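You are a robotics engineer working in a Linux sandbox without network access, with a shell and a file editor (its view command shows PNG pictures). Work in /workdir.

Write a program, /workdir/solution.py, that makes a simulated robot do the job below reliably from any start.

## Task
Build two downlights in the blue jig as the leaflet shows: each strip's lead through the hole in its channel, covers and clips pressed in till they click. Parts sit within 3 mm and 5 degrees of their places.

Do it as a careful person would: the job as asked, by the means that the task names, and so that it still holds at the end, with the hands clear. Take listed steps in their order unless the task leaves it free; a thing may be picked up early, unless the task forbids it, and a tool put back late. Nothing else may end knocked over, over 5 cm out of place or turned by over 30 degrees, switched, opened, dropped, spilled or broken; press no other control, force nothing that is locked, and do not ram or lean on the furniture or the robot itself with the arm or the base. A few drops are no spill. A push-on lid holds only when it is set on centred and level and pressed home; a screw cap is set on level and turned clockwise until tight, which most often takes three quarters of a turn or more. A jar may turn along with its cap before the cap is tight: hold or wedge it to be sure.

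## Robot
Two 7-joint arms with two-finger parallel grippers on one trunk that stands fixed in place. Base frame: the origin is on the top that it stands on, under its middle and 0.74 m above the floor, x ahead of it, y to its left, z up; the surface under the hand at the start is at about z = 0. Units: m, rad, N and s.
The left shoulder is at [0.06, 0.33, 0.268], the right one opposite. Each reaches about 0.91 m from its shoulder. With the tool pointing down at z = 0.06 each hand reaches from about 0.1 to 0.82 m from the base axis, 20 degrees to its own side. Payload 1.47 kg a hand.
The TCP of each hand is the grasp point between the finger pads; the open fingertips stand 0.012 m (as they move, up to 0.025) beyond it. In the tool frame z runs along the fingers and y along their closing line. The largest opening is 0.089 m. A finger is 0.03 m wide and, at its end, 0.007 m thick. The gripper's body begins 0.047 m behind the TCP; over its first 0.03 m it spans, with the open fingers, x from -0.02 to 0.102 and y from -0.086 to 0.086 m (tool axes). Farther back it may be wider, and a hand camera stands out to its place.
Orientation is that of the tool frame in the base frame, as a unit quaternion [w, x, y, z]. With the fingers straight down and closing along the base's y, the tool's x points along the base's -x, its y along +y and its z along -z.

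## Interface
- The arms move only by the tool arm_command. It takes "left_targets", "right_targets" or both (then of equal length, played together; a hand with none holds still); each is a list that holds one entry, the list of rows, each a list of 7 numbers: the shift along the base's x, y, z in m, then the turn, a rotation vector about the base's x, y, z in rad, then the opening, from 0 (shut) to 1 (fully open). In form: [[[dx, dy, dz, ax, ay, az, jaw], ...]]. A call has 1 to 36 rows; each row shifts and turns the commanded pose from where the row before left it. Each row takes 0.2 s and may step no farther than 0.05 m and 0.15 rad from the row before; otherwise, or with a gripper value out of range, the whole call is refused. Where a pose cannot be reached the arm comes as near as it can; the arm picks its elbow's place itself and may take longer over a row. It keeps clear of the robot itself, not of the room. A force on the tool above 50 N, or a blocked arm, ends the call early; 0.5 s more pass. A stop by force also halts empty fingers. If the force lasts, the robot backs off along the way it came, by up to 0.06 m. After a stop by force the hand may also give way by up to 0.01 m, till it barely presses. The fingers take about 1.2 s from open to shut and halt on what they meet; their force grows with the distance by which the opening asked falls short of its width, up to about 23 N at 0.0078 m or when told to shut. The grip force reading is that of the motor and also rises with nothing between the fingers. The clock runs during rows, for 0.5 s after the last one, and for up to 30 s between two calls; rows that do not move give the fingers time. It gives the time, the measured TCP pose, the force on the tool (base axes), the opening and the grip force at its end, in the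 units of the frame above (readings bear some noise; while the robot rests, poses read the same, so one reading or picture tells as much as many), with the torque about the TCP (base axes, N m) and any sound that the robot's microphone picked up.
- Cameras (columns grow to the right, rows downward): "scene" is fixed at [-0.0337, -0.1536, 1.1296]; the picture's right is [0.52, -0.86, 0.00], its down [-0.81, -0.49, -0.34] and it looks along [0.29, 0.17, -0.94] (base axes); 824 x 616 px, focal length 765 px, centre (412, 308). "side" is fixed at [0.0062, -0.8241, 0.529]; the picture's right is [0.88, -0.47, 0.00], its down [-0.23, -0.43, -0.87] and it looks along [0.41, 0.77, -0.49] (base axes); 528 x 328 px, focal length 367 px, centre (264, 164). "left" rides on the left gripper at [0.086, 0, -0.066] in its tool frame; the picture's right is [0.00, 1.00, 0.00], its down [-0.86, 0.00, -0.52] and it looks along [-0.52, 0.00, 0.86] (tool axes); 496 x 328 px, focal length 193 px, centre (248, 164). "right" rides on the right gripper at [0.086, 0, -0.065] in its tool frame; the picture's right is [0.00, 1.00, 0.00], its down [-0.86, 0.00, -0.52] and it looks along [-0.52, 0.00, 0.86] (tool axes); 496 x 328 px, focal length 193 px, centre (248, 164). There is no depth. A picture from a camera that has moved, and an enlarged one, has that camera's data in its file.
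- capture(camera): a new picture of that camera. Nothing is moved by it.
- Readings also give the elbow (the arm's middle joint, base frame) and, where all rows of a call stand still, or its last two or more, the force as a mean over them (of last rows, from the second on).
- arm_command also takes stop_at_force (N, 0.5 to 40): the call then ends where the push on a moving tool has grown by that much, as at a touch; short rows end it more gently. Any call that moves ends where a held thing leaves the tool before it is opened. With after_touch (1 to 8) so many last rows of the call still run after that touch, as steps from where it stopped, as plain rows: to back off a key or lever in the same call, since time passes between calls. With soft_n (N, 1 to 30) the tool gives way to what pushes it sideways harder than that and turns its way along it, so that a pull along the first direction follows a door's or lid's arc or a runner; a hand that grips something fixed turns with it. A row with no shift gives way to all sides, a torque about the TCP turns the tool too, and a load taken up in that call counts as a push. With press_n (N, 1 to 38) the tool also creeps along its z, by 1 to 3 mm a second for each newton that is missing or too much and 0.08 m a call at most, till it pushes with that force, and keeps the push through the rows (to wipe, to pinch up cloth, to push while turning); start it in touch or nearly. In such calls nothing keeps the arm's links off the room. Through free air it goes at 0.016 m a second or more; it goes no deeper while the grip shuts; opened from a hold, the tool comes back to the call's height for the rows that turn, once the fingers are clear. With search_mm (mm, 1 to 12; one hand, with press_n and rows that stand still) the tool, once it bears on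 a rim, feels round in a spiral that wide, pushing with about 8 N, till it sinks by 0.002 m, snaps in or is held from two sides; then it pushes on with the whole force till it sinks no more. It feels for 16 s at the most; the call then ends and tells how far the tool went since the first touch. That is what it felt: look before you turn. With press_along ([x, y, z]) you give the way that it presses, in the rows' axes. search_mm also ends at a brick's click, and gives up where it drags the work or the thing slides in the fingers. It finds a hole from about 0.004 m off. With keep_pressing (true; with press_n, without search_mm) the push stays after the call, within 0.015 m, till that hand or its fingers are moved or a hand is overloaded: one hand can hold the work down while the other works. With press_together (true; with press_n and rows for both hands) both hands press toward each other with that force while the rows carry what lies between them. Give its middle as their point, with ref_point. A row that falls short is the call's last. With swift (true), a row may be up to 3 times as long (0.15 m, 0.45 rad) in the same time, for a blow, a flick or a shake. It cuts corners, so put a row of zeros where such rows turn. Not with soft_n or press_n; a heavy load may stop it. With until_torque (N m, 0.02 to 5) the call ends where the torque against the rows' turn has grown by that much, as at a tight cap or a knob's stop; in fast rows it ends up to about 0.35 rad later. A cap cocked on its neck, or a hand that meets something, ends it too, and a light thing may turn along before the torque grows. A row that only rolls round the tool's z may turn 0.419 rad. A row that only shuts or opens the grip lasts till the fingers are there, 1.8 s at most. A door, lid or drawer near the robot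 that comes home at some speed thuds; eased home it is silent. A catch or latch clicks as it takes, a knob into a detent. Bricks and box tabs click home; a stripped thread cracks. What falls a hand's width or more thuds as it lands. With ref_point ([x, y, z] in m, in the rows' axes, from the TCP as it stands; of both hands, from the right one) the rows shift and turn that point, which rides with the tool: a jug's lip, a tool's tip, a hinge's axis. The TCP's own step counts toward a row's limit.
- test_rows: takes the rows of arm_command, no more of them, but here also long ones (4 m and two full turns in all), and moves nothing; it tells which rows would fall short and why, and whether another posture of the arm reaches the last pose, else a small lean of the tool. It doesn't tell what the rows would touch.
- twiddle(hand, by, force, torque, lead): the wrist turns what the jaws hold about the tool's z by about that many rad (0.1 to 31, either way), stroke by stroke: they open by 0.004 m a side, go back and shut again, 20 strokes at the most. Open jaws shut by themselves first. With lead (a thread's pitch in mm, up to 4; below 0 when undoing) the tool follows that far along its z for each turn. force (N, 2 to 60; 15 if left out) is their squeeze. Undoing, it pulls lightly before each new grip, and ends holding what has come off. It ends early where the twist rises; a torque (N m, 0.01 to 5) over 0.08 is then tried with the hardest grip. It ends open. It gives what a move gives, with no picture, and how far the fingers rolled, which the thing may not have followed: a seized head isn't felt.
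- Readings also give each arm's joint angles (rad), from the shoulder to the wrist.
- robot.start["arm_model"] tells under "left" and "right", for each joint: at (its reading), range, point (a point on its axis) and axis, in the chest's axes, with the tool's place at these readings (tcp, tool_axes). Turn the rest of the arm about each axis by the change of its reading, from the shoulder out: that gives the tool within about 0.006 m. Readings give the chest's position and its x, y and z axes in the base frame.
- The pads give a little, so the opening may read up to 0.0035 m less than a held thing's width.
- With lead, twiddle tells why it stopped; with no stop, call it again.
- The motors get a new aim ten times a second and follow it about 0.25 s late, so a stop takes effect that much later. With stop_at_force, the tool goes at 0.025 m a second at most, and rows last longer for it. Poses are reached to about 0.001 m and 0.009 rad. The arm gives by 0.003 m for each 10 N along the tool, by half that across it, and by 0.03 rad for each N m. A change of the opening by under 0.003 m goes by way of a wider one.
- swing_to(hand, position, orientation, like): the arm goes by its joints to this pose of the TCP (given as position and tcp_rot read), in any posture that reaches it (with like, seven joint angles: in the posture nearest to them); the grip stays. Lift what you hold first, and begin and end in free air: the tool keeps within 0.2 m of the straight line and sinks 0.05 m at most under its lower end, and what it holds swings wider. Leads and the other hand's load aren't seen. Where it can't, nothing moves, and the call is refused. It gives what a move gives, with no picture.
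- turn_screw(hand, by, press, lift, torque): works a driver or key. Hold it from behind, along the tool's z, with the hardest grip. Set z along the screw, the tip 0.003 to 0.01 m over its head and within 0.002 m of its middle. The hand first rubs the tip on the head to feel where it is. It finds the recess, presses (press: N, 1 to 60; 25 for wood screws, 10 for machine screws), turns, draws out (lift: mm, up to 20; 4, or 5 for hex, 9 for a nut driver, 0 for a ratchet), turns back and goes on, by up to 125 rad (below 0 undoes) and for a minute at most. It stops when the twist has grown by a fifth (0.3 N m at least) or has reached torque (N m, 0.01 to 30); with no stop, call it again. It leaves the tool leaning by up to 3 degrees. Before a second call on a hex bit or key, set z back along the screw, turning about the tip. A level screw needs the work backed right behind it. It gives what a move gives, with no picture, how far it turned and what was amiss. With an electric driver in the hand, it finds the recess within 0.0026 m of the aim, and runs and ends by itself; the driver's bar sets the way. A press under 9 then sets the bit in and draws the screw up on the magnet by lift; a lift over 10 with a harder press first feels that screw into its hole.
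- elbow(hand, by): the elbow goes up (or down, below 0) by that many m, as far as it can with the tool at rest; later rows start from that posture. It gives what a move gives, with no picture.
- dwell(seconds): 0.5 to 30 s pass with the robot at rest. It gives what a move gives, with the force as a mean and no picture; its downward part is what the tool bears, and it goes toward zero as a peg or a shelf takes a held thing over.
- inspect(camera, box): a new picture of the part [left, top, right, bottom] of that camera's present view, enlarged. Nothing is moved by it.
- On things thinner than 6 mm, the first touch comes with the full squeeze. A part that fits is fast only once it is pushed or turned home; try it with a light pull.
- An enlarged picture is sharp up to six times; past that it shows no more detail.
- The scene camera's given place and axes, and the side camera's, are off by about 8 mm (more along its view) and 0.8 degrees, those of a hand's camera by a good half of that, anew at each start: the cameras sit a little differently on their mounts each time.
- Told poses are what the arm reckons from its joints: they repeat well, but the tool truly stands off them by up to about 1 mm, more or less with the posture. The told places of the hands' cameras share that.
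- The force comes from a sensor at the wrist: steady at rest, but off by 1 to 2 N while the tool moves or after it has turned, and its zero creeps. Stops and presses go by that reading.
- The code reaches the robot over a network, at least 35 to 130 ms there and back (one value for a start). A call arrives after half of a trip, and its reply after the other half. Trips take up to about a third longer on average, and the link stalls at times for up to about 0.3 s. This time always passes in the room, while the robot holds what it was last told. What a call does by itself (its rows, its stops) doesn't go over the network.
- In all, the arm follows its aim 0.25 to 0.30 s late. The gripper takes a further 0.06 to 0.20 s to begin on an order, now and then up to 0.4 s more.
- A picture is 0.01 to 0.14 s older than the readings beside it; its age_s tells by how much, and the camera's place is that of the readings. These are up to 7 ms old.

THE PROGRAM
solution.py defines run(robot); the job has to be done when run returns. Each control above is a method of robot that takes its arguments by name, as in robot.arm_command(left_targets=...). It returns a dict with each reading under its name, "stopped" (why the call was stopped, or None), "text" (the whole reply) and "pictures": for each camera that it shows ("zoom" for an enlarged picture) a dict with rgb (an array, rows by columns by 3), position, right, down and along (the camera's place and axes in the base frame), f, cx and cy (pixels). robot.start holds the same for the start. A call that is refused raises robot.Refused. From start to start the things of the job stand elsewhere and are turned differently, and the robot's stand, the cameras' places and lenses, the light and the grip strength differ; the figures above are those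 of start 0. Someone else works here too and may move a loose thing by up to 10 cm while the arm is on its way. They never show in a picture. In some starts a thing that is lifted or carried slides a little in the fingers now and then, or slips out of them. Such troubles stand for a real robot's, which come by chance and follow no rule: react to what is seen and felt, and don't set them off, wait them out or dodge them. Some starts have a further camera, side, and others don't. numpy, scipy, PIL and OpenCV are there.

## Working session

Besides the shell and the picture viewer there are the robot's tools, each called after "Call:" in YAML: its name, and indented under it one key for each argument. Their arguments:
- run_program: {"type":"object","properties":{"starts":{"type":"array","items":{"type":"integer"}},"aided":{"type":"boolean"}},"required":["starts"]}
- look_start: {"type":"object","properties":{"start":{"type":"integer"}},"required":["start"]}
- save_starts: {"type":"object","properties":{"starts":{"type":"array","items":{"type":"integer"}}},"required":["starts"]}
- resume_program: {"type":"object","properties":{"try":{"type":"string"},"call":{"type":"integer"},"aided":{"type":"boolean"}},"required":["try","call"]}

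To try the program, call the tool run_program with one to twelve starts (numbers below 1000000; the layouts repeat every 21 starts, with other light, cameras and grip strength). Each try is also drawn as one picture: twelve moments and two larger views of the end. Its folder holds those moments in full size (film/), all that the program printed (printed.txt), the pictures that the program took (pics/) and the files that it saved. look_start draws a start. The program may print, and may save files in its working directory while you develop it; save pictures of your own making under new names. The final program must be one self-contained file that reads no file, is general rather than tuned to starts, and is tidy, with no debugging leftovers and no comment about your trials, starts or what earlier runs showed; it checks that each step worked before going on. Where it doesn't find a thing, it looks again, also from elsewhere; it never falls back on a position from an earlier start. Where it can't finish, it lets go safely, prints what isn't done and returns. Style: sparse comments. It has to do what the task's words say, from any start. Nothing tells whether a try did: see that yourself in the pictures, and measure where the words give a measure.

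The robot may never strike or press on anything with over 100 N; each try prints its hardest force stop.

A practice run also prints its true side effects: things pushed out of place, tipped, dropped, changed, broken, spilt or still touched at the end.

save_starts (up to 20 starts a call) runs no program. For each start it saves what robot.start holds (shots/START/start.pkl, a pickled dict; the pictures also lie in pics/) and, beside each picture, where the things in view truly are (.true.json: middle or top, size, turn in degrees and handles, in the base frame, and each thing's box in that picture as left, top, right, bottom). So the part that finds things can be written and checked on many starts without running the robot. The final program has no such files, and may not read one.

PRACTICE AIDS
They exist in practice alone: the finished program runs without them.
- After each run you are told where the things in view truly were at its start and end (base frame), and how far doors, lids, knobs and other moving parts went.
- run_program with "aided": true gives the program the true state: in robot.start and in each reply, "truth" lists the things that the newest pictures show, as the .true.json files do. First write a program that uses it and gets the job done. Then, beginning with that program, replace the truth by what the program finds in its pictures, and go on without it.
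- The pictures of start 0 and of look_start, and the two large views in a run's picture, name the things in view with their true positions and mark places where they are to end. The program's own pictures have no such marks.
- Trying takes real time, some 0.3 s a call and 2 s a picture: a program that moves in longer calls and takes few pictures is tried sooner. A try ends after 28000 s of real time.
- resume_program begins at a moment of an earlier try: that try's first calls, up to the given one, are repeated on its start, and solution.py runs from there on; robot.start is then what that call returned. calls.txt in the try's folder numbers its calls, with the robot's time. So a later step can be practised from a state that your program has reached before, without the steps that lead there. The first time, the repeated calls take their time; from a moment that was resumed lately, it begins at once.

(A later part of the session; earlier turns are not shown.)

```bash
cd /workdir && wc -l src/*.py dev/*.py
```

```text
   106 src/a_math.py
   331 src/b_shapes.py
   210 src/c_vision.py
   275 src/d_find.py
   198 src/e_arm.py
   171 src/f_cell.py
   287 src/g_plan.py
   236 src/h_hands.py
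   148 src/i_job.py
    46 dev/base0.py
   753 dev/collect1.py
     7 dev/ed.py
    46 dev/fake.py
     7 dev/g1.py
     3 dev/g2.py
    26 dev/g3.py
    25 dev/g4.py
    21 dev/g5.py
    15 dev/g6.py
     8 dev/g7.py
    94 dev/geo.py
    95 dev/kin0.py
    54 dev/lib.py
   106 dev/prelude.py
    20 dev/t_find.py
  3288 total
```

```bash
cd /workdir && cat src/a_*.py src/b_*.py
```

```text
"""Builds two twin-channel downlights in the jig: housings, strips, reflectors, covers, clips."""
import copy
import functools
import itertools
import math

import cv2
import numpy as np

cv2.setNumThreads(1)

MM = 0.001
DEG = math.pi / 180
HANDS = ("left", "right")
EX, EY, EZ = np.eye(3)


# ---------------------------------------------------------------- poses

def norm(v):
    return math.sqrt(float(np.dot(v, v)))


def unit(v):
    return np.asarray(v, float) / norm(v)


def rot(vector):
    return cv2.Rodrigues(np.asarray(vector, float))[0]


def rotvec(matrix):
    v = 0.5 * np.array([matrix[2, 1] - matrix[1, 2], matrix[0, 2] - matrix[2, 0], matrix[1, 0] - matrix[0, 1]])
    sin, cos = norm(v), (np.trace(matrix) - 1) / 2
    if sin > 1e-4:
        return v * math.atan2(sin, cos) / sin
    return v if cos > 0 else cv2.Rodrigues(np.ascontiguousarray(matrix))[0].ravel()


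def pose(position=(0, 0, 0), rotation=None):
    T = np.eye(4)
    T[:3, 3] = position
    if rotation is not None:
        T[:3, :3] = rotation
    return T


def turn(axis, angle):
    return pose(rotation=rot(axis * angle))


def aligning(a, b):
    """The least rotation that takes one direction to another."""
    axis = cross(a, b) + 1e-9
    return rot(unit(axis) * math.atan2(norm(axis), a @ b))


def flat(x, y, z, yaw):
    return pose((x, y, z), rot(EZ * yaw))


def inv(T):
    return pose(-T[:3, :3].T @ T[:3, 3], T[:3, :3].T)


def apply(T, points):
    return np.asarray(points) @ T[:3, :3].T + T[:3, 3]


def raised(T, height):
    return pose(EZ * height) @ T


def yaw_of(T):
    return math.atan2(T[1, 0], T[0, 0])


def tilt_of(T):
    return math.acos(np.clip(T[2, 2], -1, 1))


def apart(A, B):
    return norm(A[:3, 3] - B[:3, 3]), norm(rotvec(A[:3, :3] @ B[:3, :3].T))


def from_quaternion(q):
    v = np.array(q[1:], float)
    return rot(v / max(norm(v), 1e-12) * 2 * math.atan2(norm(v), q[0]))


def to_quaternion(matrix):
    v = rotvec(matrix)
    angle = max(norm(v), 1e-12)
    return [math.cos(angle / 2), *(v / angle * math.sin(angle / 2)).tolist()]


def wrap(angle):
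    return (angle + math.pi) % (2 * math.pi) - math.pi


def cross(a, b):
    return a[..., [1, 2, 0]] * b[..., [2, 0, 1]] - a[..., [2, 0, 1]] * b[..., [1, 2, 0]]


HALF_TURN = turn(EZ, math.pi)
FINGERS_DOWN = turn(EY, math.pi)


# ---------------------------------------------------------------- solids

class Boxes:
    """A set of oriented boxes."""

    def __init__(self, centre, axes, half):
        self.centre, self.axes, self.half = centre, axes, half

    @staticmethod
    def of(*spans):
        """Each span is (x0, x1, y0, y1, z0, z1) in millimetres."""
        s = np.array(spans, float).reshape(-1, 3, 2) * MM
        return Boxes(s.mean(2), np.tile(np.eye(3), (len(s), 1, 1)), np.abs(s[..., 1] - s[..., 0]) / 2)

    @staticmethod
    def join(sets):
        sets = [Boxes.of(), *sets]
        return Boxes(*(np.concatenate([getattr(s, name) for s in sets]) for name in ("centre", "axes", "half")))

    def at(self, T):
        return Boxes(apply(T, self.centre), T[:3, :3] @ self.axes, self.half)

    def grown(self, by):
        return Boxes(self.centre, self.axes, np.maximum(self.half + by, 1e-5))

    def swept(self, way):
        shifts = np.outer(np.linspace(0, 1, 2 + int(norm(way) / 0.012)), way)
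        return Boxes((shifts[:, None] + self.centre).reshape(-1, 3), np.tile(self.axes, (len(shifts), 1, 1)),
                     np.tile(self.half, (len(shifts), 1)))

    def only(self, keep):
        return Boxes(self.centre[keep], self.axes[keep], self.half[keep])

    def near(self, point, radius):
        return self.only(self.distances(np.array([point]))[:, 0] < radius)

    def before(self, eye, point, radius):
        """Those that may hide a part of a ball from the eye."""
        share = np.linspace(0, 1, 25)
        return self.only((self.distances(eye + np.outer(share, point - eye)) < radius * share + 0.01).any(1))

    def corners(self):
        signs = np.array(list(itertools.product((-1, 1), repeat=3)))
        return (self.centre[:, None] + (signs * self.half[:, None]) @ self.axes.transpose(0, 2, 1)).reshape(-1, 3)

    def reach(self):
        return (np.abs(self.axes) @ self.half[..., None])[..., 0]

    def lowest(self):
        return float((self.centre - self.reach())[:, 2].min())

    def distances(self, points):
        out = np.maximum(np.abs((points - self.centre[:, None]) @ self.axes) - self.half[:, None], 0)
        return np.sqrt((out * out).sum(2))

    def gap(self, other, enough=0.02):
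        """A lower bound of the distance between two sets; negative where they overlap."""
        offset = other.centre - self.centre[:, None]
        i, j = np.nonzero((np.abs(offset) - self.reach()[:, None] - other.reach()).max(2) < enough)
        if not len(i):
            return enough
        a, b = self.axes[i].transpose(0, 2, 1), other.axes[j].transpose(0, 2, 1)
        lines = np.concatenate([a, b, cross(a[:, :, None], b[:, None]).reshape(-1, 9, 3) + 1e-9], 1)
        lines /= np.linalg.norm(lines, axis=2, keepdims=True)
        gaps = (np.abs(lines @ offset[i, j, :, None]) - np.abs(lines @ self.axes[i]) @ self.half[i, :, None]
                - np.abs(lines @ other.axes[j]) @ other.half[j, :, None])
        return min(enough, float(gaps.max(1).min()))

    def hide(self, eye, points):
        """Which of the points are hidden from the eye."""
        origin = (eye - self.centre[:, None]) @ self.axes
        slope = 1 / ((points - eye) @ self.axes + 1e-12)
        middle, spread = -origin * slope, self.half[:, None] * np.abs(slope)
        low, high = middle - spread, middle + spread
        enter = np.maximum(np.maximum(low[..., 0], low[..., 1]), low[..., 2])
        leave = np.minimum(np.minimum(high[..., 0], high[..., 1]), high[..., 2])
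        return ((enter < leave) & (enter < 1) & (enter > 0)).any(0)


def ring(x0, x1, y0, y1, z):
    return np.array([[x0, y0, z], [x1, y0, z], [x1, y1, z], [x0, y1, z]], float)


def block(x0, x1, y0, y1, z0, z1, radius=0):
    corners = np.vstack([ring(x0, x1, y0, y1, z0), ring(x0, x1, y0, y1, z1)])
    if not radius:
        return corners
    bulge = np.array([unit(d) for d in itertools.product((0, 1), repeat=3) if any(d)]) - 1
    return (corners[:, None] + np.sign(corners - corners.mean(0))[:, None] * bulge * radius).reshape(-1, 3)


def disc(x, y, z, radius):
    return np.array([[x + radius * math.cos(a), y + radius * math.sin(a), z] for a in np.arange(12) * 30 * DEG])


BRIGHT = np.array([1, 1, 1]) / 3
YELLOW = np.array([0.5, 0.5, -1])
WARM = np.array([1, -0.35, -0.35])
RED = np.array([1, -0.7, -0.3])
GREEN = np.array([-0.6, 1, -0.2])
ANY = np.zeros(3)
SIDES = (-1, 1)


class Shape:
    """Solids for clearance; convex outlines as (corners, the colour that is stronger inside, the sides that
    they show from), of which the first few are the main ones; and the directions that are up when it rests."""

    def __init__(self, name, boxes, outlines=(), main=1, rests=(EZ,)):
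        self.name, self.boxes, self.main, self.rests = name, boxes, main, rests
        self.outlines = [(np.array(corners) * MM, colour, np.reshape(sides, (-1, 3)))
                         for corners, colour, *sides in outlines]
        self.corners = boxes.corners()
        self.radius = float(np.linalg.norm(self.corners, axis=1).max())
        self.core = boxes.grown(-0.7 * MM)


def jig_shape():
    spans, outlines = [(-84.5, 84.5, -130.5, 130.5, 0, 10)], []
    profile = ((0, 30), (7.3, 30), (7.3, 41.3), (3.5, 41.3), (0, 36.1))
    for nest, i in itertools.product((-65, 65), SIDES):
        spans.append((i * 35, i * 67, nest - 46, nest + 46, 10, 30))
        spans.append((i * 72.5, i * 81, nest * 1.81, nest * 1.94, 10, 12))
        for j in SIDES:
            spans.append((i * 60.5, i * 67.8, nest + j * 18, nest + j * 38, 30, 41.3))
            spans.append((i * 38, i * 60, nest + j * 39.5, nest + j * 46.8, 30, 41.3))
            outlines.append([(i * (60.6 + u), nest + j * y, z) for u, z in profile for y in (18.1, 37.9)])
            outlines.append([(i * x, nest + j * (39.6 + u), z) for u, z in profile for x in (38, 59.8)])
    return Shape("jig", Boxes.of(*spans), [(corners, YELLOW) for corners in outlines])


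def leaflet_shape():
    slope = turn(EY, -LEAFLET_SLOPE)
    boxes = Boxes.join([Boxes.of((0, 312, -217, 217, -12, 2)).at(slope), Boxes.of((90, 270, -217, 217, 0, 120))])
    return Shape("leaflet", boxes)


LEAFLET_SLOPE = 55 * DEG
JIG = jig_shape()
LEAFLET = leaflet_shape()
HOLDER = Shape("clip holder", Boxes.of((-23.2, 23.2, -90, 90, 0, 18)), [(block(-23.2, 23.2, -90, 90, 0, 18), RED)])
RACK = Shape(
    "rack",
    Boxes.of((-62, 62, -95, 95, 0, 8), *[(s * 43.5, s * 62, -95, 95, 8, 55.5) for s in SIDES]),
    [(block(s * 44, s * 61.4, -94.7, 94.7, 0, 55.3), -GREEN) for s in SIDES]
    + [(block(-61.4, 61.4, -94.7, 94.7, 0, 7.4), -GREEN)])
HOUSING = Shape(
    "housing",
    Boxes.of((-62, 62, -41, 41, 0, 24), (-61, 61, -10, 10, 24, 48),
             *[span for s in SIDES for span in (
                 (-70.5, 70.5, s * 42, s * 52, 44, 48), (s * 61, s * 70.5, -52, 52, 44, 48),
                 (-65, 65, s * 42, s * 45, 20, 44), (s * 61, s * 65, -45, 45, 20, 44),
                 (s * 76.5, s * 87.5, -10.5, 10.5, 8, 20), (s * 60, s * 77, -8, 8, 8, 12))]),
    [(ring(-70.5, 70.5, -52, 52, 48), BRIGHT, EZ)] + [(ring(-61, 61, s * 10, s * 42, 48), -BRIGHT, EZ) for s in SIDES])
STRIP = Shape(
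    "strip",
    Boxes.of((-56, 56, -7.5, 7.5, -1.6, 0), (-1.6, 1.6, -1.6, 1.6, -28, -1.6), (-3.5, 3.5, -2.5, 2.5, -39.6, -28)),
    [(block(-56, 56, -7.5, 7.5, -1.6, 0), BRIGHT, EZ + EY / 4, EZ - EY / 4),
     *[(block(-56, 56, s * 7.4, s * 7.5, -1.6, 0), BRIGHT, s * EY / 3 - EZ, s * EY) for s in SIDES],
     (block(-3.5, 3.5, -2.5, 2.5, -39.4, -28), -BRIGHT),
     (np.vstack([disc(0, 0, -26, 1.6)[::2], disc(0, 0, -3, 1.6)[::2]]), -BRIGHT),
     *[(ring(x - 2, x + 2, -2, 2, 0.6), YELLOW, EZ + EY / 4, EZ - EY / 4) for x in 18.7 * (np.arange(6) - 2.5)]],
    main=3, rests=(EZ, unit((0, 1, 0.14)), unit((0, -1, 0.14)), -EZ))
REFLECTOR = Shape(
    "reflector",
    Boxes.of((-56, 56, -8, 8, -21.5, -19),
             *[span for s in SIDES for span in (
                 (-60.5, 60.5, s * 13.5, s * 15.5, -12, 0), (s * 58.5, s * 60.5, -15.5, 15.5, -12, 0),
                 (-58, 58, s * 8, s * 12, -17, -12))]),
    [(ring(-60.5, 60.5, -15.5, 15.5, 0), BRIGHT, EZ), (ring(-58.5, 58.5, -13.5, 13.5, 0), -BRIGHT, EZ)])
COVER = Shape(
    "cover",
    Boxes.of((-63.5, 63.5, -18.5, 18.5, -8, 0), (-57.5, 57.5, -12.5, 12.5, -14, -8)),
    [(block(-63.5, 63.5, -18.5, 18.5, -8, 0, 2), WARM)])
CLIP = Shape(
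    "clip",
    Boxes.of((-2.5, 2.5, -10, 10, 4.5, 17.5), (-4.5, 4.5, -10, 10, -6.4, 3), (-1.2, 1.2, -5.7, 5.7, -17.4, -6.4)),
    [(block(-2.5, 2.5, -10, 10, 4.6, 17.5, 2), RED), (block(-1.2, 1.2, -5.7, 5.7, -17.3, -6.4), ANY),
     (block(-4.5, 4.5, -10, 10, -6.4, -5.3), ANY)],
    rests=(EX, -EX, EY, -EY))
PARTS = {HOUSING: 2, STRIP: 4, REFLECTOR: 4, COVER: 4, CLIP: 4}


class Thing:
    def __init__(self, shape, T, belief=1.0):
        self.shape, self.T, self.belief = shape, T, belief

    @property
    def position(self):
        return self.T[:3, 3]

    @property
    def boxes(self):
        return self.shape.boxes.at(self.T)

    def holds(self, point, margin=0.01):
        """Whether this is a part and the point lies within its bounds, or nearly."""
        local, corners = apply(inv(self.T), point), self.shape.corners
        return self.shape in PARTS and (np.abs(local - np.clip(local, corners.min(0), corners.max(0))) < margin).all()


# ---------------------------------------------------------------- the robot's build

FULL_OPENING = 0.0889


def fingertip(opening):
    """How far the fingertips stand beyond the TCP; the fingers swing on 55 mm links."""
    return math.sqrt(0.055 ** 2 - (opening / 2 - 0.009) ** 2) - 0.0299


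@functools.lru_cache(64)
def finger_boxes(opening, inner=None):
    """The fingers; with inner, all that they sweep between the two openings."""
    y, tip = opening / 2 / MM, fingertip(opening) / MM
    y0 = y if inner is None else inner / 2 / MM
    return Boxes.of(*[span for s in SIDES for span in (
        (-16, 16, s * y0, s * (y + 6.7), tip - 42, tip), (-8.5, 8.5, s * y0, s * (y + 13.7), tip - 42, tip - 7.5))])


@functools.lru_cache(64)
def palm_boxes(opening):
    y, tip = opening / 2 / MM, fingertip(opening) / MM
    return Boxes.of(
        (-20, 20, -48, 48, -77, -47), (-38, 38, -52, 52, -150, -77),
        (72, 122, -19, 19, -112, -57), (30, 108, -10, 10, -175, -95),
        *[span for s in SIDES for span in (
            (-15, 15, s * (y + 1), s * (y + 22), tip - 54, tip - 40),
            (-15, 15, s * 10, s * max(y + 40, 55), tip - 105, tip - 52))])


def hand_boxes(opening, inner=None):
    return Boxes.join([finger_boxes(opening, inner), palm_boxes(opening)])


STAND = Boxes.join([
    Boxes.of((-48, 48, -48, 48, 0, 100), (-110, 85, -30, 30, 95, 135)),
    Boxes.of((-22, 22, -22, 22, 0, 900)).at(pose((0.005, 0, 0.13), rot(EY * -17 * DEG)))])
ARM_FOOT = Boxes.join(
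    Boxes.of((-63, 63, -26, 26, 0, 12), (-46, 46, -19, 19, 12, 150), (-58, 58, -24, 24, 150, 220)).at(turn(EZ, a * DEG))
    for a in (0, 45, 90, 135))


class Chain:
    """Kinematics of one arm."""

    def __init__(self, start, hand):
        model = start["arm_model"][hand]
        chest = pose(start["chest position"], rot(rotvec(np.array(start["chest axes"]).T)))
        self.at = np.array(model["at"])
        margin = np.array([0.15, 0.1, 0.15, 0.06, 0.15, 0.12, 0.2])
        self.low, self.high = np.array(model["range"]).T + [margin, -margin]
        self.points = apply(chest, model["point"])
        self.axes = np.array([unit(chest[:3, :3] @ a) for a in model["axis"]])
        u, _, v = np.linalg.svd(np.array(model["tool_axes"]).T)
        self.tool = chest @ pose(model["tcp"], u @ v)
        self.shoulder = self.points[0]

    def forward(self, q):
        R, t = np.eye(3), np.zeros(3)
        points, axes = np.empty((7, 3)), np.empty((7, 3))
        for i, change in enumerate(q - self.at):
            points[i], axes[i] = R @ self.points[i] + t, R @ self.axes[i]
            R = R @ rot(self.axes[i] * change)
            t = points[i] - R @ self.points[i]
        return pose(t, R) @ self.tool, points, axes

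    def solve(self, goal, q, swivel=None):
        """Joint angles for a tool pose, from q on; swivel is the wished roll of the upper arm."""
        q = np.clip(q, self.low, self.high)
        last = math.inf
        for i in range(30):
            T, points, axes = self.forward(q)
            error = np.concatenate([goal[:3, 3] - T[:3, 3], 0.3 * rotvec(goal[:3, :3] @ T[:3, :3].T)])
            pull = np.zeros(7)
            if swivel is not None and i < 5:
                pull[2] = swivel - q[2]
            elif norm(error) < 5e-4:
                return q
            elif i > 7 and norm(error) > 0.93 * last:
                break
            last = norm(error)
            J = np.vstack([cross(axes, T[:3, 3] - points).T, 0.3 * axes.T])
            for _ in range(2):
                step = pull + J.T @ np.linalg.solve(J @ J.T + 2e-4 * np.eye(6), error - J @ pull)
                stuck = ((q <= self.low) & (step < 0)) | ((q >= self.high) & (step > 0))
                if not stuck.any():
                    break
                J[:, stuck] = 0
            q = np.clip(q + step * min(1, 0.6 / (np.abs(step).max() + 1e-9)), self.low, self.high)
        return None

    def postures(self, goal):
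        """Postures that reach a tool pose, the plain elbow-up one first."""
        wrist = goal[:3, 3] - 0.247 * goal[:3, 2] - self.shoulder
        if norm(wrist) > 0.715:
            return
        bearing = math.atan2(wrist[1], wrist[0]) * self.axes[0, 2]
        for swivel, roll in ((0, 0), (0, 1.3), (0, -1.3), (0.7, 0), (-0.7, 0), (1.4, 0), (-1.4, 0), (0, 2.7), (0, -2.7)):
            q = np.array([bearing - swivel, -0.3, swivel, 2.3, roll, 1.1 if abs(roll) < 2 else -0.9, 0])
            T, _, axes = self.forward(q)
            M = T[:3, :3].T @ goal[:3, :3]
            q[6] = math.atan2(M[1, 0] - M[0, 1], M[0, 0] + M[1, 1]) * (axes[6] @ T[:3, 2])
            q = self.solve(goal, q, swivel)
            if q is not None and q[3] > 0.65:
                yield q

    def stages(self, a, b):
        """Splits a swing into parts in which the tool keeps near a straight line."""
        shares = np.linspace(0, 1, 7)[:, None]
        path = np.array([self.forward(q)[0][:3, 3] for q in a + shares * (b - a)])
        stray = np.linalg.norm(path - path[0] - shares * (path[-1] - path[0]), axis=1).max()
        if stray < 0.14 and path[:, 2].min() > path[[0, -1], 2].min() - 0.03:
            return [b]
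        return self.stages(a, (a + b) / 2) + self.stages((a + b) / 2, b)

    def body(self, q):
        """The tool's pose, and spheres (centres, radii) round the links from the shoulder out."""
        T, p, a = self.forward(q)
        upper, fore = p[2] - p[1], a[4] * np.sign(a[4] @ (p[3] - p[4]))
        shoulder, elbow, wrist = a[[1, 3, 5]] * [[1], [-1], [-1]] * self.axes[0, 2]
        spheres = [(p[1], 0.064), (p[1] + 0.09 * shoulder, 0.064), (p[1] + 0.09 * shoulder + 0.3 * upper, 0.058),
                   (p[1] + 0.5 * upper + 0.03 * shoulder, 0.064), (p[1] + 0.75 * upper, 0.056),
                   (p[3], 0.058), (p[3] + 0.08 * elbow, 0.058), (p[4] + 0.29 * fore + 0.07 * elbow, 0.058),
                   (p[4] + 0.25 * fore + 0.01 * elbow, 0.056), (p[4] + 0.17 * fore, 0.052),
                   (p[4] + 0.11 * fore + 0.04 * wrist, 0.046), (p[4] + 0.05 * fore + 0.06 * wrist, 0.038),
                   (p[4] + 0.04 * wrist, 0.046), (p[4] - 0.005 * wrist, 0.05)]
        spheres += [(T[:3, 3] - back * T[:3, 2], 0.046) for back in (0.26, 0.215, 0.17)]
        return T, np.array([s[0] for s in spheres]), np.array([s[1] for s in spheres])
```

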